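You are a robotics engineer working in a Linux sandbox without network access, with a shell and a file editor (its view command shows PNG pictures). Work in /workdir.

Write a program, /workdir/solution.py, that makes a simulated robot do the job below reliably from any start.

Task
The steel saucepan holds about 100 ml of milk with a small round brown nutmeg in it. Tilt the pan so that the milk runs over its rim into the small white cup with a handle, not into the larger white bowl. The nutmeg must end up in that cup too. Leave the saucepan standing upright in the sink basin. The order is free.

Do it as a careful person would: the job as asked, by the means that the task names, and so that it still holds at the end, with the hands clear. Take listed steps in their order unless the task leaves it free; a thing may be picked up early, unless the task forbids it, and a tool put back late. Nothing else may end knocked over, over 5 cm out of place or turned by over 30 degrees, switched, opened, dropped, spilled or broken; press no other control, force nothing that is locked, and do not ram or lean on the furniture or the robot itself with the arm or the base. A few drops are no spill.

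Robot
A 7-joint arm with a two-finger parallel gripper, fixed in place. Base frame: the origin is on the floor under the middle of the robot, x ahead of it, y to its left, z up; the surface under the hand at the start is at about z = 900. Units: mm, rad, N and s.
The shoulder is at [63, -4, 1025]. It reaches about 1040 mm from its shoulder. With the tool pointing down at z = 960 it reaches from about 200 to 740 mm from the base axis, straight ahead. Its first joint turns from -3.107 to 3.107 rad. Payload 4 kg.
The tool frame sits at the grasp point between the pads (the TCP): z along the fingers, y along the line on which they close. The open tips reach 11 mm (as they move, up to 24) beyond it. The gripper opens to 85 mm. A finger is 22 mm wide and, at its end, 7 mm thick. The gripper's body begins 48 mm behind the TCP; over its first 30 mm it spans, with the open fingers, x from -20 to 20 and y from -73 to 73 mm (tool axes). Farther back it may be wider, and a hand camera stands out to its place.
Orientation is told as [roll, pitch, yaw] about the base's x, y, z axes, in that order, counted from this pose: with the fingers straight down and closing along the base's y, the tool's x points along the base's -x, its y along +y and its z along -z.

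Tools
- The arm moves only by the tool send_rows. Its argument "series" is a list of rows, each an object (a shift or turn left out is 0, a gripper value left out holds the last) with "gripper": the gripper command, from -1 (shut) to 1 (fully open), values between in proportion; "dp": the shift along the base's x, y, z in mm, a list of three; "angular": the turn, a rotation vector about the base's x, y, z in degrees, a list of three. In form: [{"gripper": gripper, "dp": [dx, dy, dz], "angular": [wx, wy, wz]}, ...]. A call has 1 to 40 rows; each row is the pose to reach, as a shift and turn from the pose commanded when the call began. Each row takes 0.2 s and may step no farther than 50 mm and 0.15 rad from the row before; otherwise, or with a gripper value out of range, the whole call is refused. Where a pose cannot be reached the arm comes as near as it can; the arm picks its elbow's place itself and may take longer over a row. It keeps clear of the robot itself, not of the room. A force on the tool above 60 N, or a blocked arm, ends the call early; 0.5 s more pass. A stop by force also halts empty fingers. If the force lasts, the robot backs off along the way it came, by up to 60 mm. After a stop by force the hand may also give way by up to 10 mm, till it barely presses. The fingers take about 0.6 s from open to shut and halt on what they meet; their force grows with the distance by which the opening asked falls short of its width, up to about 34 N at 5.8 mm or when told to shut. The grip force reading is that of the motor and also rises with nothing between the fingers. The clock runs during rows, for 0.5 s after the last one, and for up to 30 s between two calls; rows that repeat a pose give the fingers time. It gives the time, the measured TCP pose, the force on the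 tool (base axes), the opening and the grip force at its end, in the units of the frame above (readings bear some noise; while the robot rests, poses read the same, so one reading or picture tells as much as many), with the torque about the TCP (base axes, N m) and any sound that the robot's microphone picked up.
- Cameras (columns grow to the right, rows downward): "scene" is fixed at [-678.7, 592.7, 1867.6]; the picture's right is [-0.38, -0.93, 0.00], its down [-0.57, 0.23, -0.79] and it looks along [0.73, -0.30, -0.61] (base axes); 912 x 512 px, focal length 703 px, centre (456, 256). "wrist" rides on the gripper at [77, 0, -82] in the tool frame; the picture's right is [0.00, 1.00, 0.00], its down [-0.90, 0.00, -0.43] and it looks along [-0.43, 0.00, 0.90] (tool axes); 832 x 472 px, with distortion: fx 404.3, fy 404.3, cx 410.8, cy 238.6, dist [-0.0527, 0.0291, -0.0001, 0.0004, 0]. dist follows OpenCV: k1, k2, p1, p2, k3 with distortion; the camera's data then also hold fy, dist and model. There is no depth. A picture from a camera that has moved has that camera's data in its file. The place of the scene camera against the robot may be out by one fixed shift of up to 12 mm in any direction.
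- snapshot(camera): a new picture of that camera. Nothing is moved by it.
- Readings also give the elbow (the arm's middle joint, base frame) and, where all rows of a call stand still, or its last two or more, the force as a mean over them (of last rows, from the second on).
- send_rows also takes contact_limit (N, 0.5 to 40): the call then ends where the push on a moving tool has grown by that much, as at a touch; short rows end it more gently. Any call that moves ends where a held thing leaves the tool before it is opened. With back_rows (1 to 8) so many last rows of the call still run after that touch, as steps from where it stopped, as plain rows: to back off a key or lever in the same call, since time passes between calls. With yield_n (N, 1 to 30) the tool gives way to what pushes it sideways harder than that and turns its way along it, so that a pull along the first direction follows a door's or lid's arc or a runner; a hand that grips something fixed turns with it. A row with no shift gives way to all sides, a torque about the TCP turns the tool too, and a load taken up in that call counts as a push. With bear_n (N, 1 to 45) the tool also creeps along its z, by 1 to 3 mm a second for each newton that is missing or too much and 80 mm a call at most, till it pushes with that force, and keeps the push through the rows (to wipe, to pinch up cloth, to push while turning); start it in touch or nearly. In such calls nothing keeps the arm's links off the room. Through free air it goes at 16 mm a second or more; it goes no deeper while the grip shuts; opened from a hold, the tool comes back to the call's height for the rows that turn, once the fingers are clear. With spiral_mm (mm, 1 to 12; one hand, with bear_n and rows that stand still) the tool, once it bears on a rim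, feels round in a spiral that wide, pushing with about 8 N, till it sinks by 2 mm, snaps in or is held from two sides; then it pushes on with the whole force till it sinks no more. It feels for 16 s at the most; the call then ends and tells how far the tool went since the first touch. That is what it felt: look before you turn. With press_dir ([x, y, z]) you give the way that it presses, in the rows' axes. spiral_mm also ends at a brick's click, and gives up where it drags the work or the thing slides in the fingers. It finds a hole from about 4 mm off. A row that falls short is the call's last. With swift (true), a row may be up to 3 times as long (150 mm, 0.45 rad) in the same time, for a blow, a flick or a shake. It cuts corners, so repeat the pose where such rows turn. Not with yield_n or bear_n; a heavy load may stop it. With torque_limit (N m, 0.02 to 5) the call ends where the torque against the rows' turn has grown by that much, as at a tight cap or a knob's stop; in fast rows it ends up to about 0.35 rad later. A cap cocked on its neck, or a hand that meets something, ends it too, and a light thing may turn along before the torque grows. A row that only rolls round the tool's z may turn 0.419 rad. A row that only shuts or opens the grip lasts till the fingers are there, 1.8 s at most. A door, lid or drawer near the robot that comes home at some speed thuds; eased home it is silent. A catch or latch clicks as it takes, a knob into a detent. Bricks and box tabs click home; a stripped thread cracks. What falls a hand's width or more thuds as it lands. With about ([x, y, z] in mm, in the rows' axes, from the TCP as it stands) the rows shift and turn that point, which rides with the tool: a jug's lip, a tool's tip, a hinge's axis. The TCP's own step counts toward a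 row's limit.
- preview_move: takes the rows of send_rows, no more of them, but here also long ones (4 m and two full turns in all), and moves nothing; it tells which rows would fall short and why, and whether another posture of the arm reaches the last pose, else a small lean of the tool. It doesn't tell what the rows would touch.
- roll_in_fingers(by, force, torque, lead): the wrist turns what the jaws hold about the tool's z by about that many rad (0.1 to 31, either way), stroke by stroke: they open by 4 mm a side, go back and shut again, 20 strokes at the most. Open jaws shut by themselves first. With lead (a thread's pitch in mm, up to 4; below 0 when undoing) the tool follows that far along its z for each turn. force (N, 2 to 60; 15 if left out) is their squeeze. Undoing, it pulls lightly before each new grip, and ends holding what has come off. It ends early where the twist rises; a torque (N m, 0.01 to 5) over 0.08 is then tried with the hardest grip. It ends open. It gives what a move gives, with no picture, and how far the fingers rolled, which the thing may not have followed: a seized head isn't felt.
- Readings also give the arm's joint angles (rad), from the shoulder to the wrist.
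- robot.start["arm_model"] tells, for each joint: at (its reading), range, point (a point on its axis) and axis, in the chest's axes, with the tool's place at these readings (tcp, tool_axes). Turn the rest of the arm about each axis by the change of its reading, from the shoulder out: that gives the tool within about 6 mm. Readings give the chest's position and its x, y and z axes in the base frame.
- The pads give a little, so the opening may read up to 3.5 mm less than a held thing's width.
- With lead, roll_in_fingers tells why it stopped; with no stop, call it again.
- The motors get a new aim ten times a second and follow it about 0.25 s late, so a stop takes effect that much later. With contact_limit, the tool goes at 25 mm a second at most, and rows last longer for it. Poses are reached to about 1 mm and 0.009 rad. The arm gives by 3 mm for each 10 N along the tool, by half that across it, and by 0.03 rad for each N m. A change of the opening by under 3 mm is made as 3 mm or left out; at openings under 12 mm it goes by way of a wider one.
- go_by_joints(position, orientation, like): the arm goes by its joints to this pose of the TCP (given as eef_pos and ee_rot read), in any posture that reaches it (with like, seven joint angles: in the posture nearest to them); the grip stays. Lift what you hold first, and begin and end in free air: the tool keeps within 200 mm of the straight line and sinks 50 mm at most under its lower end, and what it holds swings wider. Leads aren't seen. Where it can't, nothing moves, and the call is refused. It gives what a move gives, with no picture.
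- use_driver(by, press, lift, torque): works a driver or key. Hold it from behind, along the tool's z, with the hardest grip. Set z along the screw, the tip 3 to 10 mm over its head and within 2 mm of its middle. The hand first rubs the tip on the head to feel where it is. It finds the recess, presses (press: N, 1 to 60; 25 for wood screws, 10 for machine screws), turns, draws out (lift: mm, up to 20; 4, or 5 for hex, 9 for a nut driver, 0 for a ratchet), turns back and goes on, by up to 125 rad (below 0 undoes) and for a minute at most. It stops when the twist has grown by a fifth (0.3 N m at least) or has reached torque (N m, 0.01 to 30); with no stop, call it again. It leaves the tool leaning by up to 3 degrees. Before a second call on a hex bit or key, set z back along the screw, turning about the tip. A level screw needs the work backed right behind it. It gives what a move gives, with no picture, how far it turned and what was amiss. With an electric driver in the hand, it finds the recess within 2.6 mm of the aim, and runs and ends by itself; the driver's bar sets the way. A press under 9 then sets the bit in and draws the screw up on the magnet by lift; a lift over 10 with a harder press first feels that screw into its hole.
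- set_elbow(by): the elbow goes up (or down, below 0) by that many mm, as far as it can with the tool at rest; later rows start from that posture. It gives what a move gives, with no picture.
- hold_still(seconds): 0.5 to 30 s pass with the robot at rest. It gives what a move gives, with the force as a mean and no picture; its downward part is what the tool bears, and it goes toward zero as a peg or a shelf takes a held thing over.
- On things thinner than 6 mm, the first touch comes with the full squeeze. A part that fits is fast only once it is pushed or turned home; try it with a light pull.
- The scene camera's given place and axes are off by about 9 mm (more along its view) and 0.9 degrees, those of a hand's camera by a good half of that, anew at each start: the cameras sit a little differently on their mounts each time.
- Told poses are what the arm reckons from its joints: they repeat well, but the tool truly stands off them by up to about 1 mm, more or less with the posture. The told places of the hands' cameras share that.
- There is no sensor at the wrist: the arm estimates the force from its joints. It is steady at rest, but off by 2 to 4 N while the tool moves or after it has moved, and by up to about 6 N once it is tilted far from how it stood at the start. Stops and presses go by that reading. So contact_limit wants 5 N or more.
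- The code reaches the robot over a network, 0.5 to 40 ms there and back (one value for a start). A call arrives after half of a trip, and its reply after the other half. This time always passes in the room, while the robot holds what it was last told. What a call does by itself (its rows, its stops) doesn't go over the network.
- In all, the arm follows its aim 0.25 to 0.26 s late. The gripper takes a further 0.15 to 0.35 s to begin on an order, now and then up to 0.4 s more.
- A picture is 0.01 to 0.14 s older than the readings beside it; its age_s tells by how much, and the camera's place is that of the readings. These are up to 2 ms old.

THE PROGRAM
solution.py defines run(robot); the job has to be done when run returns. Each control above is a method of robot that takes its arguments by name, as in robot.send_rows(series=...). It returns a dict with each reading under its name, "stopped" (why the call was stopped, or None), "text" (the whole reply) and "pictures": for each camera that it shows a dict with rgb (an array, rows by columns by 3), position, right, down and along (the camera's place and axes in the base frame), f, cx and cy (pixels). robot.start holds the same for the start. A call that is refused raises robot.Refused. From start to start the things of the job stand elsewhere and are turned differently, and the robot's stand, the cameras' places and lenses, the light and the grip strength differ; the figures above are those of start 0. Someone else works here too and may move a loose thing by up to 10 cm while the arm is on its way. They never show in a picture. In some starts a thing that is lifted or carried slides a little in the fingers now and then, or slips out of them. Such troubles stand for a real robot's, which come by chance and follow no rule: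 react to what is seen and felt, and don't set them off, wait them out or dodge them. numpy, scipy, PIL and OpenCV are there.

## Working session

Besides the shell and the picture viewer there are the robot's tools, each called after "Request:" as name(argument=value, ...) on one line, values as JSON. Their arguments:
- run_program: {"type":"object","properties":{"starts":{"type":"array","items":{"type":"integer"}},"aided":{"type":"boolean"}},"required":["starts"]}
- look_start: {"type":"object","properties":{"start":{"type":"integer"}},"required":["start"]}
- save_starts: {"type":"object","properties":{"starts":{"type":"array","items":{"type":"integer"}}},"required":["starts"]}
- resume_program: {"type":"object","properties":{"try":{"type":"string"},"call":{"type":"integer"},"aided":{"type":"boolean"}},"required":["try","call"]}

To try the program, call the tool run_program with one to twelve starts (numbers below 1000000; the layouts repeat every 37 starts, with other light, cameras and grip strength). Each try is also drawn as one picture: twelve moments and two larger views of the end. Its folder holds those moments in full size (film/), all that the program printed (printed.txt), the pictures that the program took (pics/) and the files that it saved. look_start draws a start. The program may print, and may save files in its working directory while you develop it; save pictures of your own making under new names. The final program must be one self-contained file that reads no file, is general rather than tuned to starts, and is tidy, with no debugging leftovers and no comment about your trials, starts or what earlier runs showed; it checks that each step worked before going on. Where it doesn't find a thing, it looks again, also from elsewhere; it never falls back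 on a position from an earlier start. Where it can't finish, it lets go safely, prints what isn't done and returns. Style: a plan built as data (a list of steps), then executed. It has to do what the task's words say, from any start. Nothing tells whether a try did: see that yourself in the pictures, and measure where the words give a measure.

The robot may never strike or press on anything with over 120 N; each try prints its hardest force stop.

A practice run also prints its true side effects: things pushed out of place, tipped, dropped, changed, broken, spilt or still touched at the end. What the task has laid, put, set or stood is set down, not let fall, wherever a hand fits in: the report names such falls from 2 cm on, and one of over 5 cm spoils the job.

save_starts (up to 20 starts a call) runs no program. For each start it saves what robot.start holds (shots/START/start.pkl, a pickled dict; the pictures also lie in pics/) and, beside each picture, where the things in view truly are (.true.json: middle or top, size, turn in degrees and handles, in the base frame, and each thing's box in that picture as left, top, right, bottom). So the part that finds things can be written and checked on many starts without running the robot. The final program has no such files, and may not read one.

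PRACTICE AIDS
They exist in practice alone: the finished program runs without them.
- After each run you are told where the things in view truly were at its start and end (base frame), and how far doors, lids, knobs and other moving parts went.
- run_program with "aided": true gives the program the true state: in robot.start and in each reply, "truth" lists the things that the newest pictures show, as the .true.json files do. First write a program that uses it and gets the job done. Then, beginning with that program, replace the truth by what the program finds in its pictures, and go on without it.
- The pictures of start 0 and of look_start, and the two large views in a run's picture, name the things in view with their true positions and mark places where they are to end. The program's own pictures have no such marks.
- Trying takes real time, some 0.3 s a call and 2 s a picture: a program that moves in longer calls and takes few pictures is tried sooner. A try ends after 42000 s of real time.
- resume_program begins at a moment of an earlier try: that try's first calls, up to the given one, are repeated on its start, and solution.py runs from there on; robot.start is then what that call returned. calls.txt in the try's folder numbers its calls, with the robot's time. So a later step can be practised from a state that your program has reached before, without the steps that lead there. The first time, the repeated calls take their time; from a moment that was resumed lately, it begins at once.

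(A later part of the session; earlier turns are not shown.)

Request:
run_program(starts=[126,131,132,133,134,135,136,139,142,143])

```text
start 126: the program ran to its end; ended at 274 s after 170 calls; force stops 0; side effects: none; picture: runs/024_start126/film.png
truly, at the start (base frame, mm): saucepan middle [350.0, 180.0, 940.0], turned -180.0 degrees; cup middle [462.0, -19.0, 935.0], turned 179.0 degrees; sink bowl inside top [490.0, 540.0, 732.0], turned -90.0 degrees; nutmeg middle [421.0, 180.0, 913.0], turned -90.0 degrees; soap dispenser pump middle [590.0, 40.0, 1058.0], slid to -0.0 (shut 0.0, open 13.0)
truly, at the end (base frame, mm): saucepan middle [476.0, 535.0, 772.0], turned -109.0 degrees; cup middle [462.0, -19.0, 935.0], turned 179.0 degrees; sink bowl inside top [490.0, 540.0, 732.0], turned -90.0 degrees; soap dispenser pump middle [590.0, 40.0, 1058.0], slid to -0.0 (shut 0.0, open 13.0); soap dispenser middle [590.0, 30.0, 968.0], turned -90.0 degrees; lid middle [650.0, 140.0, 984.0], turned -90.0 degrees; honey jar middle [650.0, 140.0, 944.0], turned -90.0 degrees; sponge middle [650.0, 250.0, 916.0]
truly, parts that move: soap dispenser pump slides from 0 (shut) to 13 (open) mm: -0 at the start, -0 to -0 on the way, -0 at the end; tap spout turns from 0 (shut) to 60 (open) degrees: 0 at the start, 0 to 0 on the way, 0 at the end; tap lever turns from 0 (shut) to 40 (open) degrees: 0 at the start, 0 to 0 on the way, 0 at the end
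Could not stand the pan in the sink: a pose was out of reach.
Could not grip the pan: the pan is not where it was seen.
Done: the milk and the nutmeg are poured, and the pan stands in the sink.

start 131: the program ran to its end; ended at 206 s after 121 calls; force stops 0; side effects: none; picture: runs/024_start131/film.png
truly, at the start (base frame, mm): saucepan middle [350.0, 130.0, 940.0], turned 180.0 degrees; cup middle [346.0, -127.0, 935.0], turned -116.0 degrees; sink bowl inside top [490.0, 490.0, 732.0], turned -90.0 degrees; nutmeg middle [421.0, 130.0, 913.0], turned -90.0 degrees; soap dispenser pump middle [590.0, -10.0, 1058.0], slid to -0.0 (shut 0.0, open 13.0); bowl middle [550.0, -271.0, 949.0], turned -90.0 degrees; soap dispenser middle [590.0, -20.0, 968.0], turned -90.0 degrees; glass middle [535.0, -370.0, 964.0], turned -90.0 degrees; lid middle [650.0, 90.0, 984.0], turned -90.0 degrees; glass middle [535.0, -455.0, 964.0], turned -90.0 degrees; draining tray middle [610.0, -355.0, 917.0], turned -90.0 degrees; honey jar middle [650.0, 90.0, 944.0], turned -90.0 degrees
truly, at the end (base frame, mm): saucepan middle [470.0, 485.0, 772.0], turned -110.0 degrees; cup middle [346.0, -127.0, 935.0], turned -116.0 degrees; soap dispenser pump middle [590.0, -10.0, 1058.0], slid to -0.0 (shut 0.0, open 13.0); soap dispenser middle [590.0, -20.0, 968.0], turned -90.0 degrees; lid middle [650.0, 90.0, 984.0], turned -90.0 degrees; bowl middle [550.0, -271.0, 949.0], turned -90.0 degrees; honey jar middle [650.0, 90.0, 944.0], turned -90.0 degrees
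truly, parts that move: soap dispenser pump slides from 0 (shut) to 13 (open) mm: -0 at the start, -0 to -0 on the way, -0 at the end; tap spout turns from 0 (shut) to 60 (open) degrees: 0 at the start, 0 to 0 on the way, 0 at the end; tap lever turns from 0 (shut) to 40 (open) degrees: 0 at the start, 0 to 0 on the way, 0 at the end; hob power key slides from 0 (shut) to 2 (open) mm: -0 at the start, -0 to -0 on the way, -0 at the end; hob minus key slides from 0 (shut) to 2 (open) mm: -0 at the start, -0 to -0 on the way, -0 at the end
Done: the milk and the nutmeg are poured, and the pan stands in the sink.

start 132: the program ran to its end; ended at 316 s after 194 calls; force stops 0; side effects: none; picture: runs/024_start132/film.png
truly, at the start (base frame, mm): saucepan middle [350.0, 180.0, 940.0], turned 180.0 degrees; cup middle [491.0, 41.0, 935.0], turned -12.0 degrees; sink bowl inside top [490.0, 540.0, 732.0], turned -90.0 degrees; nutmeg middle [422.0, 180.0, 913.0], turned -90.0 degrees; pink cloth middle [252.0, 579.0, 908.0], its own corners [[222.0, 760.0, 903.0], [225.0, 402.0, 903.0], [225.0, 401.0, 909.0], [224.0, 754.0, 909.0]], 60% lying open; soap dispenser pump middle [590.0, 40.0, 1058.0], slid to -0.0 (shut 0.0, open 13.0); lid middle [650.0, 140.0, 984.0], turned -90.0 degrees
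truly, at the end (base frame, mm): saucepan middle [468.0, 529.0, 772.0], turned -111.0 degrees; cup middle [491.0, 41.0, 935.0], turned -12.0 degrees; sink bowl inside top [490.0, 540.0, 732.0], turned -90.0 degrees; soap dispenser pump middle [590.0, 40.0, 1058.0], slid to -0.0 (shut 0.0, open 13.0); lid middle [650.0, 140.0, 984.0], turned -90.0 degrees; soap dispenser middle [590.0, 30.0, 968.0], turned -90.0 degrees; honey jar middle [650.0, 140.0, 944.0], turned -90.0 degrees; sponge middle [650.0, 250.0, 916.0]
truly, parts that move: soap dispenser pump slides from 0 (shut) to 13 (open) mm: -0 at the start, -0 to -0 on the way, -0 at the end; tap spout turns from 0 (shut) to 60 (open) degrees: 0 at the start, 0 to 0 on the way, 0 at the end; tap lever turns from 0 (shut) to 40 (open) degrees: 0 at the start, 0 to 0 on the way, 0 at the end
Could not bring the lip over the cup: the pan has slid far in the fingers.
Done: the milk and the nutmeg are poured, and the pan stands in the sink.

start 133: the program ran to its end; ended at 194 s after 118 calls; force stops 0; side effects: none; picture: runs/024_start133/film.png
truly, at the start (base frame, mm): saucepan middle [350.0, 180.0, 940.0], turned 180.0 degrees; cup middle [440.0, 3.0, 935.0], turned 13.0 degrees; sink bowl inside top [490.0, 540.0, 732.0], turned -90.0 degrees; nutmeg middle [422.0, 180.0, 913.0], turned -90.0 degrees; pink cloth middle [252.0, 579.0, 908.0], its own corners [[222.0, 760.0, 903.0], [225.0, 402.0, 903.0], [225.0, 401.0, 909.0], [224.0, 754.0, 909.0]], 60% lying open
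truly, at the end (base frame, mm): saucepan middle [472.0, 535.0, 772.0], turned -110.0 degrees; cup middle [440.0, 3.0, 935.0], turned 13.0 degrees; sink bowl inside top [490.0, 540.0, 732.0], turned -90.0 degrees; soap dispenser pump middle [590.0, 40.0, 1058.0], slid to -0.0 (shut 0.0, open 13.0); soap dispenser middle [590.0, 30.0, 968.0], turned -90.0 degrees; lid middle [650.0, 140.0, 984.0], turned -90.0 degrees; honey jar middle [650.0, 140.0, 944.0], turned -90.0 degrees; sponge middle [650.0, 250.0, 916.0]; cutlery drawer middle [423.0, -34.0, 767.0], slid to 0.0 (shut 0.0, open 343.0); bowl middle [550.0, -221.0, 949.0], turned -90.0 degrees
truly, parts that move: soap dispenser pump slides from 0 (shut) to 13 (open) mm: -0 at the start, -0 to -0 on the way, -0 at the end; cutlery drawer slides from 0 (shut) to 343 (open) mm: 0 at the start, 0 to 0 on the way, 0 at the end; tap spout turns from 0 (shut) to 60 (open) degrees: 0 at the start, 0 to 0 on the way, 0 at the end; tap lever turns from 0 (shut) to 40 (open) degrees: 0 at the start, 0 to 0 on the way, 0 at the end; hob power key slides from 0 (shut) to 2 (open) mm: -0 at the start, -0 to -0 on the way, -0 at the end; hob minus key slides from 0 (shut) to 2 (open) mm: -0 at the start, -0 to -0 on the way, -0 at the end; left sink door turns from 0 (shut) to 100 (open) degrees: 0 at the start, 0 to 0 on the way, 0 at the end; right sink door turns from 0 (shut) to 100 (open) degrees: 0 at the start, 0 to 0 on the way, 0 at the end
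Done: the milk and the nutmeg are poured, and the pan stands in the sink.

start 134: the program ran to its end; ended at 198 s after 117 calls; force stops 0; side effects: none; picture: runs/024_start134/film.png
truly, at the start (base frame, mm): saucepan middle [350.0, 180.0, 940.0], turned 180.0 degrees; cup middle [404.0, -83.0, 935.0], turned 140.0 degrees; sink bowl inside top [490.0, 540.0, 732.0], turned -90.0 degrees; nutmeg middle [422.0, 180.0, 913.0], turned -90.0 degrees; pink cloth middle [252.0, 579.0, 908.0], its own corners [[222.0, 760.0, 903.0], [225.0, 402.0, 903.0], [225.0, 401.0, 909.0], [224.0, 754.0, 909.0]], 60% lying open
truly, at the end (base frame, mm): saucepan middle [470.0, 538.0, 772.0], turned -109.0 degrees; cup middle [404.0, -83.0, 935.0], turned 140.0 degrees; sink bowl inside top [490.0, 540.0, 732.0], turned -90.0 degrees; soap dispenser pump middle [590.0, 40.0, 1058.0], slid to -0.0 (shut 0.0, open 13.0); soap dispenser middle [590.0, 30.0, 968.0], turned -90.0 degrees; bowl middle [550.0, -221.0, 949.0], turned -90.0 degrees; lid middle [650.0, 140.0, 984.0], turned -90.0 degrees; honey jar middle [650.0, 140.0, 944.0], turned -90.0 degrees; sponge middle [650.0, 250.0, 916.0]
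truly, parts that move: soap dispenser pump slides from 0 (shut) to 13 (open) mm: -0 at the start, -0 to -0 on the way, -0 at the end; tap spout turns from 0 (shut) to 60 (open) degrees: 0 at the start, 0 to 0 on the way, 0 at the end; tap lever turns from 0 (shut) to 40 (open) degrees: 0 at the start, 0 to 0 on the way, 0 at the end; hob power key slides from 0 (shut) to 2 (open) mm: -0 at the start, -0 to -0 on the way, -0 at the end; hob minus key slides from 0 (shut) to 2 (open) mm: -0 at the start, -0 to -0 on the way, -0 at the end
Done: the milk and the nutmeg are poured, and the pan stands in the sink.

start 135: the program ran to its end; ended at 203 s after 120 calls; force stops 0; side effects: none; picture: runs/024_start135/film.png
truly, at the start (base frame, mm): saucepan middle [400.0, 230.0, 940.0], turned 180.0 degrees; cup middle [400.0, -31.0, 935.0], turned -118.0 degrees; sink bowl inside top [540.0, 590.0, 732.0], turned -90.0 degrees; nutmeg middle [472.0, 230.0, 913.0], turned -90.0 degrees; soap dispenser pump middle [640.0, 90.0, 1058.0], slid to -0.0 (shut 0.0, open 13.0); soap dispenser middle [640.0, 80.0, 968.0], turned -90.0 degrees; lid middle [700.0, 190.0, 984.0], turned -90.0 degrees; honey jar middle [700.0, 190.0, 944.0], turned -90.0 degrees; sponge middle [700.0, 300.0, 916.0]; cutlery drawer middle [473.0, 16.0, 767.0], slid to 0.0 (shut 0.0, open 343.0); bowl middle [600.0, -171.0, 949.0], turned -90.0 degrees
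truly, at the end (base frame, mm): saucepan middle [525.0, 590.0, 772.0], turned -110.0 degrees; cup middle [400.0, -31.0, 935.0], turned -118.0 degrees; sink bowl inside top [540.0, 590.0, 732.0], turned -90.0 degrees; soap dispenser pump middle [640.0, 90.0, 1058.0], slid to -0.0 (shut 0.0, open 13.0); soap dispenser middle [640.0, 80.0, 968.0], turned -90.0 degrees; cutlery drawer middle [473.0, 16.0, 767.0], slid to 0.0 (shut 0.0, open 343.0); lid middle [700.0, 190.0, 984.0], turned -90.0 degrees; bowl middle [600.0, -171.0, 949.0], turned -90.0 degrees; honey jar middle [700.0, 190.0, 944.0], turned -90.0 degrees
truly, parts that move: soap dispenser pump slides from 0 (shut) to 13 (open) mm: -0 at the start, -0 to -0 on the way, -0 at the end; cutlery drawer slides from 0 (shut) to 343 (open) mm: 0 at the start, 0 to 0 on the way, 0 at the end; tap spout turns from 0 (shut) to 60 (open) degrees: 0 at the start, 0 to 0 on the way, 0 at the end; tap lever turns from 0 (shut) to 40 (open) degrees: 0 at the start, 0 to 0 on the way, 0 at the end; hob power key slides from 0 (shut) to 2 (open) mm: -0 at the start, -0 to -0 on the way, -0 at the end; hob one zone key slides from 0 (shut) to 2 (open) mm: -0 at the start, -0 to -0 on the way, -0 at the end; hob minus key slides from 0 (shut) to 2 (open) mm: -0 at the start, -0 to -0 on the way, -0 at the end; hob plus key slides from 0 (shut) to 2 (open) mm: -0 at the start, -0 to -0 on the way, -0 at the end
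Done: the milk and the nutmeg are poured, and the pan stands in the sink.

start 136: the program ran to its end; ended at 224 s after 139 calls; force stops 0; side effects: none; picture: runs/024_start136/film.png
truly, at the start (base frame, mm): saucepan middle [400.0, 230.0, 940.0], turned 180.0 degrees; cup middle [480.0, 66.0, 935.0], turned 141.0 degrees; sink bowl inside top [540.0, 590.0, 732.0], turned -90.0 degrees; nutmeg middle [472.0, 230.0, 913.0], turned -90.0 degrees; soap dispenser pump middle [640.0, 90.0, 1058.0], slid to -0.0 (shut 0.0, open 13.0); lid middle [700.0, 190.0, 984.0], turned -90.0 degrees; soap dispenser middle [640.0, 80.0, 968.0], turned -90.0 degrees; honey jar middle [700.0, 190.0, 944.0], turned -90.0 degrees; sponge middle [700.0, 300.0, 916.0]
truly, at the end (base frame, mm): saucepan middle [521.0, 582.0, 772.0], turned -110.0 degrees; cup middle [480.0, 66.0, 935.0], turned 141.0 degrees; sink bowl inside top [540.0, 590.0, 732.0], turned -90.0 degrees; soap dispenser pump middle [640.0, 90.0, 1058.0], slid to -0.0 (shut 0.0, open 13.0); soap dispenser middle [640.0, 80.0, 968.0], turned -90.0 degrees; lid middle [700.0, 190.0, 984.0], turned -90.0 degrees; honey jar middle [700.0, 190.0, 944.0], turned -90.0 degrees; sponge middle [700.0, 300.0, 916.0]
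truly, parts that move: soap dispenser pump slides from 0 (shut) to 13 (open) mm: -0 at the start, -0 to -0 on the way, -0 at the end; tap spout turns from 0 (shut) to 60 (open) degrees: 0 at the start, 0 to 0 on the way, 0 at the end; tap lever turns from 0 (shut) to 40 (open) degrees: 0 at the start, 0 to 0 on the way, 0 at the end; hob power key slides from 0 (shut) to 2 (open) mm: -0 at the start, -0 to -0 on the way, -0 at the end
Could not map the things near the cup: a pose was out of reach.
Done: the milk and the nutmeg are poured, and the pan stands in the sink.

start 139: the program ran to its end; ended at 201 s after 121 calls; force stops 0; side effects: none; picture: runs/024_start139/film.png
truly, at the start (base frame, mm): saucepan middle [350.0, 180.0, 940.0], turned 180.0 degrees; cup middle [401.0, -58.0, 935.0], turned -23.0 degrees; sink bowl inside top [490.0, 540.0, 732.0], turned -90.0 degrees; nutmeg middle [422.0, 180.0, 913.0], turned -90.0 degrees; soap dispenser pump middle [590.0, 40.0, 1058.0], slid to -0.0 (shut 0.0, open 13.0); soap dispenser middle [590.0, 30.0, 968.0], turned -90.0 degrees; bowl middle [550.0, -221.0, 949.0], turned -90.0 degrees; lid middle [650.0, 140.0, 984.0], turned -90.0 degrees; glass middle [535.0, -320.0, 964.0], turned -90.0 degrees; honey jar middle [650.0, 140.0, 944.0], turned -90.0 degrees; cutlery drawer middle [423.0, -34.0, 767.0], slid to 0.0 (shut 0.0, open 343.0)
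truly, at the end (base frame, mm): saucepan middle [468.0, 538.0, 772.0], turned -110.0 degrees; cup middle [401.0, -58.0, 935.0], turned -23.0 degrees; sink bowl inside top [490.0, 540.0, 732.0], turned -90.0 degrees; soap dispenser pump middle [590.0, 40.0, 1058.0], slid to -0.0 (shut 0.0, open 13.0); soap dispenser middle [590.0, 30.0, 968.0], turned -90.0 degrees; lid middle [650.0, 140.0, 984.0], turned -90.0 degrees; cutlery drawer middle [423.0, -34.0, 767.0], slid to 0.0 (shut 0.0, open 343.0); honey jar middle [650.0, 140.0, 944.0], turned -90.0 degrees; bowl middle [550.0, -221.0, 949.0], turned -90.0 degrees; sponge middle [650.0, 250.0, 916.0]
truly, parts that move: soap dispenser pump slides from 0 (shut) to 13 (open) mm: -0 at the start, -0 to -0 on the way, -0 at the end; cutlery drawer slides from 0 (shut) to 343 (open) mm: 0 at the start, 0 to 0 on the way, 0 at the end; tap spout turns from 0 (shut) to 60 (open) degrees: 0 at the start, 0 to 0 on the way, 0 at the end; tap lever turns from 0 (shut) to 40 (open) degrees: 0 at the start, 0 to 0 on the way, 0 at the end; hob one zone key slides from 0 (shut) to 2 (open) mm: -0 at the start, -0 to -0 on the way, -0 at the end; hob power key slides from 0 (shut) to 2 (open) mm: -0 at the start, -0 to -0 on the way, -0 at the end; hob minus key slides from 0 (shut) to 2 (open) mm: -0 at the start, -0 to -0 on the way, -0 at the end; second drawer slides from 0 (shut) to 343 (open) mm: 0 at the start, 0 to 0 on the way, 0 at the end
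Done: the milk and the nutmeg are poured, and the pan stands in the sink.

start 142: the program ran to its end; ended at 201 s after 117 calls; force stops 0; side effects: none; picture: runs/024_start142/film.png
truly, at the start (base frame, mm): saucepan middle [300.0, 230.0, 940.0], turned 180.0 degrees; cup middle [300.0, 9.0, 935.0], turned -56.0 degrees; sink bowl inside top [440.0, 590.0, 732.0], turned -90.0 degrees; nutmeg middle [372.0, 230.0, 913.0], turned -90.0 degrees; soap dispenser pump middle [540.0, 90.0, 1058.0], slid to -0.0 (shut 0.0, open 13.0); lid middle [600.0, 190.0, 984.0], turned -90.0 degrees; sponge middle [600.0, 300.0, 916.0]; honey jar middle [600.0, 190.0, 944.0], turned -90.0 degrees; soap dispenser middle [540.0, 80.0, 968.0], turned -90.0 degrees; tap spout middle [597.0, 590.0, 1174.0], turned to 0.0 degrees (shut 0.0, open 60.0)
truly, at the end (base frame, mm): saucepan middle [423.0, 583.0, 772.0], turned -110.0 degrees; cup middle [300.0, 9.0, 935.0], turned -56.0 degrees; sink bowl inside top [440.0, 590.0, 732.0], turned -90.0 degrees; soap dispenser pump middle [540.0, 90.0, 1058.0], slid to -0.0 (shut 0.0, open 13.0); soap dispenser middle [540.0, 80.0, 968.0], turned -90.0 degrees; lid middle [600.0, 190.0, 984.0], turned -90.0 degrees; honey jar middle [600.0, 190.0, 944.0], turned -90.0 degrees; bowl middle [500.0, -171.0, 949.0], turned -90.0 degrees
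truly, parts that move: soap dispenser pump slides from 0 (shut) to 13 (open) mm: -0 at the start, -0 to -0 on the way, -0 at the end; tap spout turns from 0 (shut) to 60 (open) degrees: 0 at the start, 0 to 0 on the way, 0 at the end; tap lever turns from 0 (shut) to 40 (open) degrees: 0 at the start, 0 to 0 on the way, 0 at the end; hob power key slides from 0 (shut) to 2 (open) mm: -0 at the start, -0 to -0 on the way, -0 at the end; hob minus key slides from 0 (shut) to 2 (open) mm: -0 at the start, -0 to -0 on the way, -0 at the end; hob plus key slides from 0 (shut) to 2 (open) mm: -0 at the start, -0 to -0 on the way, -0 at the end
Done: the milk and the nutmeg are poured, and the pan stands in the sink.

start 143: the program ran to its end; ended at 199 s after 117 calls; force stops 0; side effects: none; picture: runs/024_start143/film.png
truly, at the start (base frame, mm): saucepan middle [400.0, 230.0, 940.0], turned 180.0 degrees; cup middle [412.0, -41.0, 935.0], turned -143.0 degrees; sink bowl inside top [540.0, 590.0, 732.0], turned -90.0 degrees; nutmeg middle [472.0, 230.0, 913.0], turned -90.0 degrees; soap dispenser pump middle [640.0, 90.0, 1058.0], slid to -0.0 (shut 0.0, open 13.0); bowl middle [600.0, -171.0, 949.0], turned -90.0 degrees; soap dispenser middle [640.0, 80.0, 968.0], turned -90.0 degrees; glass middle [585.0, -270.0, 964.0], turned -90.0 degrees; glass middle [585.0, -355.0, 964.0], turned -90.0 degrees; draining tray middle [660.0, -255.0, 917.0], turned -90.0 degrees
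truly, at the end (base frame, mm): saucepan middle [517.0, 587.0, 772.0], turned -110.0 degrees; cup middle [412.0, -41.0, 935.0], turned -143.0 degrees; sink bowl inside top [540.0, 590.0, 732.0], turned -90.0 degrees; soap dispenser pump middle [640.0, 90.0, 1058.0], slid to -0.0 (shut 0.0, open 13.0); soap dispenser middle [640.0, 80.0, 968.0], turned -90.0 degrees; bowl middle [600.0, -171.0, 949.0], turned -90.0 degrees; lid middle [700.0, 190.0, 984.0], turned -90.0 degrees; honey jar middle [700.0, 190.0, 944.0], turned -90.0 degrees
truly, parts that move: soap dispenser pump slides from 0 (shut) to 13 (open) mm: -0 at the start, -0 to -0 on the way, -0 at the end; tap spout turns from 0 (shut) to 60 (open) degrees: 0 at the start, 0 to 0 on the way, 0 at the end; tap lever turns from 0 (shut) to 40 (open) degrees: 0 at the start, 0 to 0 on the way, 0 at the end; hob power key slides from 0 (shut) to 2 (open) mm: -0 at the start, -0 to -0 on the way, -0 at the end; hob minus key slides from 0 (shut) to 2 (open) mm: -0 at the start, -0 to -0 on the way, -0 at the end
Done: the milk and the nutmeg are poured, and the pan stands in the sink.
```

```bash
cd /workdir && ls runs | tail -20 && wc -l dev/main.py
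```

```text
018_start33
018_start7
018_start9
019_start13
020_start13
021_start13
022_start13
023_start10
023_start12
023_start18
024_start126
024_start131
024_start132
024_start133
024_start134
024_start135
024_start136
024_start139
024_start142
024_start143
930 dev/main.py
```

```bash
cd /workdir && sed -n 1,470p dev/main.py
```

```text
"""Pour the milk and the nutmeg from the saucepan into the cup, then stand the pan in the sink.

Things are found by matching their outlines to the edges in the hand camera's pictures. The pan is
held at the root of its handle, with the fingertips against its wall. Its rim is watched while it is
held, so that the lip stays over the cup even if the pan slides in the fingers.

Lengths are in mm and angles in degrees. The pan's frame lies at the middle of its rim, with x
pointing away from the handle and z up.
"""
from collections import namedtuple

import cv2
import numpy as np
from scipy.optimize import minimize
from scipy.spatial import cKDTree
from scipy.spatial.transform import Rotation

X, Y, Z = np.eye(3)

# The things.
COUNTER = 900.0
PAN_RADIUS, PAN_HEIGHT = 70.0, 80.0
HANDLE_END, HANDLE_WIDTH, HANDLE_DROP = 210.0, 22.0, 12.0
CUP_RADIUS, CUP_HEIGHT, CUP_REACH = 35.3, 71.0, 66.0
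NUTMEG_RADIUS = 9.0
SINK_SIZE, SINK_DEPTH = (376.0, 436.0), 168.0
DRAIN = np.array([28.0, 0.0, -SINK_DEPTH])

# The robot.
SHOULDER = np.array([60.0, 0.0, 1025.0])
UPPER_ARM, FOREARM, HAND = 421.0, 314.0, 310.0
TOOL_DOWN = np.diag([-1.0, 1.0, -1.0])
CAMERA, CAMERA_SLANT = np.array([77.0, 0.0, -82.0]), 25.5
READY_POSTURE = [-0.2, 0.0, 0.0, 1.6, 0.0, 1.3, 0.0]
FULLY_OPEN = 85.0

# The way of working.
SURVEY_HEIGHT = COUNTER + 430
STATIONS = [(400, 70), (340, -90), (420, 290), (520, -60), (520, 160), (400, -250)]
CARRY_HEIGHT = COUNTER + PAN_HEIGHT + 42
CUP_DISTANCE = PAN_RADIUS + CUP_REACH + 12
LOW_TILT, AIMING_TILT, BALANCE_TILT, DRAINING_TILT, FULL_TILT = 40.0, 55.0, 70.0, 92.0, 121.0
MOST_SLIDE, MOST_PITCH = 10.0, 16.0
MOST_OVERLAP = 5.0
SETBACKS = 7

# Blur in pixels for searching and for measuring, and the least match that counts as seen.
ROUGH, SHARP = 1.8, 1.0
SEEN = 0.45


class Trouble(Exception):
    """A step did not work."""


def require(condition, complaint):
    if not condition:
        raise Trouble(complaint)


# ---------------------------------------------------------------------------------------- geometry

def turn(axis, degrees):
    return Rotation.from_rotvec(np.radians(degrees) * np.asarray(axis)).as_matrix()


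def pose(position=(0, 0, 0), rotation=np.eye(3)):
    frame = np.eye(4)
    frame[:3, :3], frame[:3, 3] = rotation, position
    return frame


def upright(position, yaw):
    return pose(position, turn(Z, yaw))


def at_height(frame, height):
    return pose((*frame[:2, 3], height), frame[:3, :3])


def apply(frame, points):
    return np.asarray(points) @ frame[:3, :3].T + frame[:3, 3]


def heading(degrees):
    angle = np.radians(degrees)
    return np.stack([np.cos(angle), np.sin(angle), np.zeros_like(angle)], -1)


def bearing(vector):
    return np.degrees(np.arctan2(vector[1], vector[0]))


def tilt_of(frame):
    return np.degrees(np.arccos(np.clip(frame[2, 2], -1, 1)))


def apart(points, place):
    """Distance on the level."""
    return np.linalg.norm((np.asarray(points) - place)[..., :2], axis=-1)


def grid(*axes):
    return np.stack(np.meshgrid(*axes, indexing='ij'), -1).reshape(-1, len(axes)).astype(float)


def around(reach, step):
    return np.arange(-(reach // step), reach // step + 1) * step


def ring(radius, count=64):
    return heading(np.arange(count) * 360 / count) * radius


def gap(a, b):
    """Distance and angle between two poses."""
    spin = Rotation.from_matrix(b[:3, :3] @ a[:3, :3].T)
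    return np.linalg.norm(b[:3, 3] - a[:3, 3]), np.degrees(spin.magnitude())


def blend(a, b, share):
    spin = Rotation.from_matrix(b[:3, :3] @ a[:3, :3].T).as_rotvec()
    return pose(a[:3, 3] + share * (b[:3, 3] - a[:3, 3]),
                Rotation.from_rotvec(share * spin).as_matrix() @ a[:3, :3])


def timed(waypoints, speed, spin):
    """Poses 0.2 s apart along the waypoints, easing in and out; speed and spin are per second."""
    legs = [max(d / speed, a / spin, 1e-6) for d, a in map(gap, waypoints, waypoints[1:])]
    marks = np.r_[0, np.cumsum(legs)]
    count = int(np.ceil(marks[-1] / 0.2)) + 2
    pace = np.minimum(np.minimum(np.arange(1, count + 1), np.arange(count, 0, -1)), 3)
    places = np.interp(np.cumsum(pace) / pace.sum() * marks[-1], marks, np.arange(len(marks)))
    starts = np.minimum(places.astype(int), len(legs) - 1)
    return [blend(waypoints[i], waypoints[i + 1], s - i) for i, s in zip(starts, places)]


def leaning(degrees):
    """Tool orientation with the camera in front and the fingertips leaning forward."""
    return turn(Y, -degrees) @ turn(Z, 180) @ TOOL_DOWN


def eye_at(place, ahead=0.0):
    """Tool pose that puts the camera at a place, looking down or by some degrees ahead."""
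    rotation = leaning(CAMERA_SLANT + ahead)
    return pose(np.asarray(place) - rotation @ CAMERA, rotation)


READY = eye_at((*STATIONS[0], SURVEY_HEIGHT))

# Tool poses in the pan's frame: holding it, and looking at it.
GRIP = pose((-83.7, 0, -19), leaning(20))
HOVER = eye_at((-40, 0, 250), ahead=5)


def slid_pans(slides):
    """Rotations and places of a pan slid by (forward, sideways, up, pitch, roll, yaw) in the pads."""
    pads = np.array([GRIP[0, 3], 0, -HANDLE_DROP])
    rotations = Rotation.from_rotvec(slides[..., [4, 3, 5]], degrees=True).as_matrix()
    return rotations, pads - rotations @ pads + slides[..., :3]


# Tilt, and the lip's place behind and above the middle of the cup's rim. Up to LOW_TILT the pan stays
# just over the counter, so that a slip cannot go far. Late in the pour the lip draws back, since the
# nutmeg leaves it with some speed.
LIP_PATH = np.array([(0, 78, 28), (20, 76, 23), (LOW_TILT, 75, 10), (47, 42, 36), (AIMING_TILT, 4, 38), (60, 4, 32),
                     (65, 4, 25), (70, 4, 19), (80, 4, 11), (85, 4, 9.5), (90, 10, 8), (98, 21, 8)])


def pouring(cup, way, lip, tilt):
    """Pan pose at a tilt. It pours toward the bearing `way`, over its rim at its own bearing `lip`."""
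    behind, above = (np.interp(tilt, LIP_PATH[:, 0], column) for column in LIP_PATH.T[1:])
    rotation = turn(np.cross(Z, heading(way)), tilt) @ turn(Z, way - lip)
    return pose(cup - behind * heading(way) + above * Z - rotation @ heading(lip) * PAN_RADIUS, rotation)


def pouring_path(cup, way, lip, first, last, step=2.5):
    return [pouring(cup, way, lip, tilt) for tilt in np.linspace(first, last, int(abs(last - first) / step) + 1)]


# ------------------------------------------------------------------------------------------ vision

def basin_edge():
    rays = ring(1.0)
    rounded = (np.abs(2 * rays[:, :2] / SINK_SIZE) ** 14).sum(1) ** (-1 / 14)
    return rays * rounded[:, None]


# Outlines, each a set of curves about the middle of the thing's rim.
PAN_RIM = np.array([ring(PAN_RADIUS - 3), ring(PAN_RADIUS)])
CUP_RIM = np.array([ring(CUP_RADIUS - 2.8), ring(CUP_RADIUS)])
BASIN = np.array([basin_edge(), ring(32) + DRAIN, ring(44) + DRAIN])
NEAR_ARC = heading(np.linspace(60, 300, 97))
HELD_RIM = np.array([NEAR_ARC * (PAN_RADIUS - inset) for inset in (3, 0.9, 0)])
HELD_FLOOR = np.array([NEAR_ARC * (PAN_RADIUS - 7) - (PAN_HEIGHT - 3) * Z])


def sample(image, pixels):
    """Image values at pixel places given as (..., n, 2)."""
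    rows = pixels.reshape(-1, *pixels.shape[-2:]).astype(np.float32)
    return cv2.remap(image, rows, None, cv2.INTER_LINEAR).reshape(*pixels.shape[:-1], *image.shape[2:])


class View:
    """A picture of the hand camera; `offset` is the error of the camera's mount in tool axes."""

    def __init__(self, picture, tool, offset):
        self.rgb, self.tool = picture['rgb'], tool
        self.axes = np.array([picture['right'], picture['down'], picture['along']], float)
        self.place = np.asarray(picture['position'], float) + tool[:3, :3] @ offset
        self.focal = np.array([picture['f'], picture.get('fy', picture['f'])])
        self.centre = np.array([picture['cx'], picture['cy']])
        self.dist = np.asarray(picture.get('dist', np.zeros(5)), float)
        self.tone = np.sqrt(self.rgb.astype(np.float32) + 8)
        self.edges = {blur: self.edge_tensor(blur) for blur in (ROUGH, SHARP)}

    def edge_tensor(self, blur):
        smooth = cv2.GaussianBlur(self.tone, (0, 0), blur)
        gx, gy = (cv2.Sobel(smooth, cv2.CV_32F, *order, scale=blur / 8) for order in ((1, 0), (0, 1)))
        return np.dstack([(gx * gx).sum(2), (gx * gy).sum(2), (gy * gy).sum(2)])

    def project(self, points):
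        local = (np.asarray(points) - self.place) @ self.axes.T
        flat = local[..., :2] / np.maximum(local[..., 2:], 1.0)
        r2 = np.minimum((flat ** 2).sum(-1, keepdims=True), 4.0)
        return flat * (1 + self.dist[0] * r2 + self.dist[1] * r2 ** 2) * self.focal + self.centre

    def rays(self):
        """Directions through every second pixel, as an image."""
        rows, columns = (np.arange(0, n, 2) for n in self.rgb.shape[:2])
        pixels = grid(rows, columns)[:, None, ::-1]
        flat = cv2.undistortPoints((pixels - self.centre) / self.focal, np.eye(3), self.dist)[:, 0]
        return (np.c_[flat, np.ones(len(flat))] @ self.axes).reshape(len(rows), len(columns), 3)

    def shows(self, pixels, border=2):
        rows, columns = self.rgb.shape[:2]
        return ((pixels > border) & (pixels < (columns - 1 - border, rows - 1 - border))).all(-1)

    def colours(self, points):
        return sample(cv2.GaussianBlur(self.rgb, (0, 0), 1.5), self.project(points)) + 12.0

    def match(self, outlines, blur):
        """How well outlines (..., curves, points, 3) run along edges of the picture, from 0 to 1."""
        pixels = self.project(outlines)
        tangent = np.gradient(pixels, axis=-2)
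        tx, ty = np.moveaxis(tangent / (np.linalg.norm(tangent, axis=-1, keepdims=True) + 1e-9), -1, 0)
        xx, xy, yy = np.moveaxis(sample(self.edges[blur], pixels), -1, 0)
        along = np.maximum(xx * tx * tx + 2 * xy * tx * ty + yy * ty * ty, 0)
        contrast = np.maximum(np.sqrt(np.maximum(xx + yy - along, 0)) - np.sqrt(along), 0)
        shown = self.shows(pixels)
        support = (shown * contrast / (contrast + 0.25)).mean(-1) / np.maximum(shown.mean(-1), 0.6)
        return support.mean(-1)


def best_fits(score, trials, count, spacing):
    """Search the trials roughly, then polish the best few; gives their values, best first.

    score(values, blur) rates rows of values. What all the trials agree on is left as it is.
    """
    rough = np.concatenate([score(part, ROUGH) for part in np.array_split(trials, len(trials) // 2000 + 1)])
    free = np.eye(trials.shape[1])[np.ptp(trials, axis=0) > 0]
    options = dict(initial_simplex=np.vstack([np.zeros(len(free)), 0.8 * np.eye(len(free))]),
                   xatol=0.05, fatol=1e-3)
    fits = []
    for _ in range(count):
        start = trials[rough.argmax()]
        rough[np.abs(trials - start).max(1) < spacing] = -1
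        fit = minimize(lambda shift: -score((start + shift @ free)[None], SHARP)[0], np.zeros(len(free)),
                       method='Nelder-Mead', options=options)
        fits.append((fit.fun, start + fit.x @ free))
    return [values for _, values in sorted(fits, key=lambda fit: fit[0])]


def fit_outline(views, outline, trials, count=1):
    """Places among the trials where the outline fits all the views, best first."""
    def score(places, blur):
        curves = outline[:, ::2] if blur == ROUGH else outline
        return np.mean([view.match(places[:, None, None] + curves, blur) for view in views], 0)
    return best_fits(score, trials, count, spacing=25)


def locate(views, outline, guess, reach, rise=0):
    """The outline's place near a guess, or None unless every view shows it there."""
    step = 1.5 if reach < 20 else 2.0
    place, = fit_outline(views, outline, guess + grid(around(reach, step), around(reach, step), around(rise, 3)))
    shown = min(view.match(place + outline, SHARP) for view in views) > SEEN
    return place if shown and abs(place[2] - guess[2]) < rise + 5 else None


def sightings(views, outline, height, rise):
    """Places at this height, give or take `rise`, where every view shows the outline."""
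    trials = grid(np.arange(150, 800, 3), np.arange(-500, 850, 3), [height])
    trials = trials[np.all([view.shows(view.project(trials)) for view in views], 0)]
    places = (locate(views, outline, guess, 12, rise) for guess in fit_outline(views, outline, trials, 3))
    return (place for place in places if place is not None)


def pan_at(view, place):
    """Pose of the pan whose rim lies at the place, or None if no handle stands out from it."""
    yaws = np.arange(-180, 180, 0.5)
    middle = place - 7 * Z - np.arange(PAN_RADIUS + 10, 170, 3)[:, None] * heading(yaws)[:, None]
    half = heading(yaws + 90)[:, None] * HANDLE_WIDTH / 2
    scores = np.minimum(*(view.match((middle + side)[:, None], SHARP) for side in (half, -half)))
    return upright(place, yaws[scores.argmax()]) if scores.max() > 0.38 else None


def is_white(view, cup):
    colour = np.median(view.colours(cup + ring(CUP_RADIUS - 1.5)), 0)
    return colour.min() > 0.55 * colour.max() and colour.mean() > 0.7 * np.median(view.rgb)


def holds_milk(view, cup):
    """From above, an empty cup's floor lies in shadow, while milk is as bright as the rim."""
    middle, rim = view.colours(cup + np.array([ring(8) - 30 * Z, ring(CUP_RADIUS - 1.5)]))
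    return np.median(middle) > 0.65 * np.median(rim)


def darkness(view, spots):
    """How much darker the picture is at each spot than on each of the sides round it."""
    cores, skirts = (spots[:, None] + ring(radius, 16) for radius in (5, 13))
    darker = np.log(view.colours(skirts) / view.colours(cores))[..., 2]
    return darker * view.shows(view.project(skirts)).all(1, keepdims=True)


def holds_nutmeg(view, pan, drain):
    """Whether a small dark ball lies in the pan, leaving out where the drain may show."""
    spots = grid(around(58, 1.5), around(58, 1.5), [NUTMEG_RADIUS + 2 - PAN_HEIGHT])
    spots = apply(pan, spots[apart(spots, 0) < 58])
    return (np.quantile(darkness(view, spots[apart(spots, drain) > 55]), 0.25, axis=1) > 0.48).any()


def nutmeg_astray(before, after, cup):
    """Whether a small dark ball has come to lie near the cup between two views from one place."""
    spots = cup + grid(around(200, 2.5), around(200, 2.5), [NUTMEG_RADIUS - CUP_HEIGHT])
    at_rim = spots + (after.place - spots) * (cup[2] - spots[0, 2]) / (after.place[2] - spots[0, 2])
    spots = spots[(apart(spots, cup) > CUP_RADIUS - 5) & (apart(at_rim, cup) > CUP_RADIUS + 2)]
    darkened = darkness(after, spots) - np.maximum(darkness(before, spots), 0)
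    return (np.quantile(darkened, 0.25, axis=1) > 0.44).any()


def held_match(view, slides, curves, blur):
    rotations, places = slid_pans(slides)
    points = curves[:, ::2 if blur == ROUGH else 1] @ rotations.transpose(0, 2, 1)[:, None] + places[:, None, None]
    return view.match(apply(view.tool @ np.linalg.inv(GRIP), points), blur)


def measure_slide(view, before):
    """How the pan has slid in the fingers, or None if its rim is not seen.

    Of slides that fit alike, the likelier wins: a small change, square to the pads, and downhill.
    """
    downhill = np.array([0, 0, -1, tilt_of(view.tool @ np.linalg.inv(GRIP)) < BALANCE_TILT, 0, 0])

    def score(slides, blur):
        change = (((slides - before) / (5, 0.5, 4, 10, 0.7, 1)) ** 2).sum(1)
        askew = ((slides[:, [1, 4, 5]] / (0.5, 0.7, 1)) ** 2).sum(1)
        uphill = (np.maximum(np.minimum(before * downhill, 0) - slides * downhill - 0.5, 0) ** 2).sum(1)
        return (held_match(view, slides, HELD_RIM, blur) + 0.4 * held_match(view, slides, HELD_FLOOR, ROUGH)
                - 0.015 * np.log1p(change) - 0.002 * askew - 0.005 * uphill)

    trials = grid(np.arange(-4, 41), [0], np.arange(-27, 6, 1.5), np.arange(-16, 37, 2), [0], [0])
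    braced = (np.abs(trials[:, 0] - 0.3 * np.maximum(trials[:, 3], 0)) < 9) & (trials[:, 2] > -22)
    for part in (trials[braced], trials[~braced]):
        slide = best_fits(score, np.vstack([part, before + 0.1]), 5, spacing=3)[0]
        if held_match(view, slide[None], HELD_RIM, SHARP)[0] > SEEN:
            return slide
    return None


def standing_things(views):
    """Points on what stands on the counter, by stereo between the first view and the others."""
    def mean(image):
        return cv2.blur(image, (7, 7))

    def laid_out(index, points):
        image = sample(greys[index], views[index].project(points))
        return image, mean(image), mean(image * image) - mean(image) ** 2

    greys = [cv2.GaussianBlur(view.tone.mean(2), (0, 0), 1.0) for view in views]
    eye, rays = views[0].place, views[0].rays()
    rays /= -rays[..., 2:]
    a, a_mean, a_spread = laid_out(0, eye + 100 * rays)
    heights, likeness = np.arange(COUNTER - 20, COUNTER + 230, 4), []
    for height in heights:
        others = (laid_out(index, eye + (eye[2] - height) * rays) for index in range(1, len(views)))
        pairs = [2 * (mean(a * b) - a_mean * b_mean) / (a_spread + b_spread + 0.1 * (a_mean - b_mean) ** 2 + 0.01)
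                 for b, b_mean, b_spread in others]
        likeness.append(np.sort(pairs, 0)[1:].mean(0))
    best, height = np.max(likeness, 0), heights[np.argmax(likeness, 0)]
    rival = np.where(np.abs(heights[:, None, None] - height) > 16, likeness, -1).max(0)
    points = eye + (eye[2] - height)[..., None] * rays
    shown = [view.shows(view.project(points), border=12) for view in views]
    sure = shown[0] & (np.sum(shown, 0) >= len(views) - 1) & (best > 0.65) & (best > rival + 0.1)
    points = points[sure & (height > COUNTER + 18)]
    for radius, fewest in ((8, 14), (20, 30)):
        points = points[cKDTree(points).query_ball_point(points, radius, return_length=True) >= fewest]
    return points


# ---------------------------------------------------------------------------------------- planning

# Balls (x, y, z, radius) that stand for the pan in its frame and for the hand in the tool's frame.
PAN_BALLS = np.array([(*(point - depth * Z), 0) for depth in np.linspace(0, PAN_HEIGHT, 5) for point in ring(PAN_RADIUS, 32)]
                     + [(-x, 0, -HANDLE_DROP, 12) for x in (120, 160, HANDLE_END - 5)])
HAND_BALLS = np.array([(0, 0, -z, 52) for z in np.linspace(80, HAND, 6)] + [(62, y, -108, 32) for y in (-25, 25)])


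def obstacles(tops):
    """Search tree of the columns that reach from these points down to the counter."""
    columns = np.vstack([tops - depth * Z for depth in range(0, 230, 8)] + [SHOULDER - 400 * Z])
    kept = columns[columns[:, 2] > COUNTER]
    return cKDTree(kept[np.unique(np.round(kept / 6), axis=0, return_index=True)[1]])


def elbows(wrist, swivels):
    """Elbow places for a wrist place, swivelled by these angles from the highest one."""
    span = np.linalg.norm(wrist - SHOULDER)
    line = (wrist - SHOULDER) / span
    along = (span ** 2 + UPPER_ARM ** 2 - FOREARM ** 2) / (2 * span)
    side = np.cross(line, Z) / np.linalg.norm(line[:2])
    outward = heading(np.asarray(swivels)) @ np.array([np.cross(side, line), side, line])
    return SHOULDER + along * line + np.sqrt(max(UPPER_ARM ** 2 - along ** 2, 0)) * outward


def off_segment(points, a, b):
    share = np.clip((points - a) @ (b - a) / ((b - a) @ (b - a)), 0, 1)
    return np.linalg.norm(points - a - share[:, None] * (b - a), axis=1)


def off_pan(points, pan):
    """Distances from the pan's body, below zero inside it."""
    local = (points - pan[:3, 3]) @ pan[:3, :3]
    out = np.array([apart(local, 0) - PAN_RADIUS, np.abs(local[:, 2] + PAN_HEIGHT / 2) - PAN_HEIGHT / 2])
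    return np.hypot(*np.maximum(out, 0)) + np.minimum(out.max(0), 0)


def margins(pan, grip, room):
    """Room to spare at a pan pose: in reach, in the wrist's bend, to the arm, to things, to the counter."""
    tool = pan @ grip
    wrist = apply(tool, -HAND * Z)
    span = np.linalg.norm(wrist - SHOULDER)
    joints = elbows(wrist, (0, -20, 20, -40, 40))
    bend = np.degrees(np.arccos(np.clip(((wrist - joints) @ tool[:3, 2]).max() / FOREARM, -1, 1)))
    body, hand = apply(pan, PAN_BALLS[:, :3]), apply(tool, HAND_BALLS[:, :3])
    to_arm = [off_segment(body, SHOULDER - 300 * Z, SHOULDER) - 50, np.linalg.norm(body - SHOULDER, axis=1) - 68]
    for elbow in joints[:3]:
        to_arm += [off_segment(body, SHOULDER, elbow) - 48, off_segment(body, elbow, wrist) - 45]
    to_things = np.r_[off_pan(room.data, pan), room.query(hand, distance_upper_bound=100)[0] - HAND_BALLS[:, 3]]
    return np.array([min(span - 245, 730 - span), 3 * (117 - bend), (to_arm - PAN_BALLS[:, 3]).min(),
                     to_things.min(), (hand[:, 2] - HAND_BALLS[:, 3]).min() - COUNTER])


def least_margins(pans, grip, room):
    return np.min([margins(pan, grip, room) for pan in pans], 0)


def tightness(pans, grip, room):
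    """Near zero where every margin at every pose is ample; it grows steeply as they shrink."""
    return 3000 * np.exp(-least_margins(pans, grip, room) / 5).sum()


def plan_route(start, goal, grip, room):
    """Upright pan poses from start to goal, by way of the bend that leaves the most room."""
    first, last = (np.r_[frame[:3, 3], bearing(frame[:3, 0])] for frame in (start, goal))
    options = []
    for x, y, share in grid(around(120, 40), around(120, 40), np.linspace(0, 1, 5)):
        bend = (first + last) / 2 + (x, y, 0, (share - 0.5) * (last - first)[3])
        length = apart(first, bend) + apart(last, bend) + 20 * abs(share - 0.5)
        options.append((0.3 * length, np.vstack([np.linspace(first, bend, 10), np.linspace(bend, last, 10)[1:]])))
    best_cost, best = np.inf, None
```

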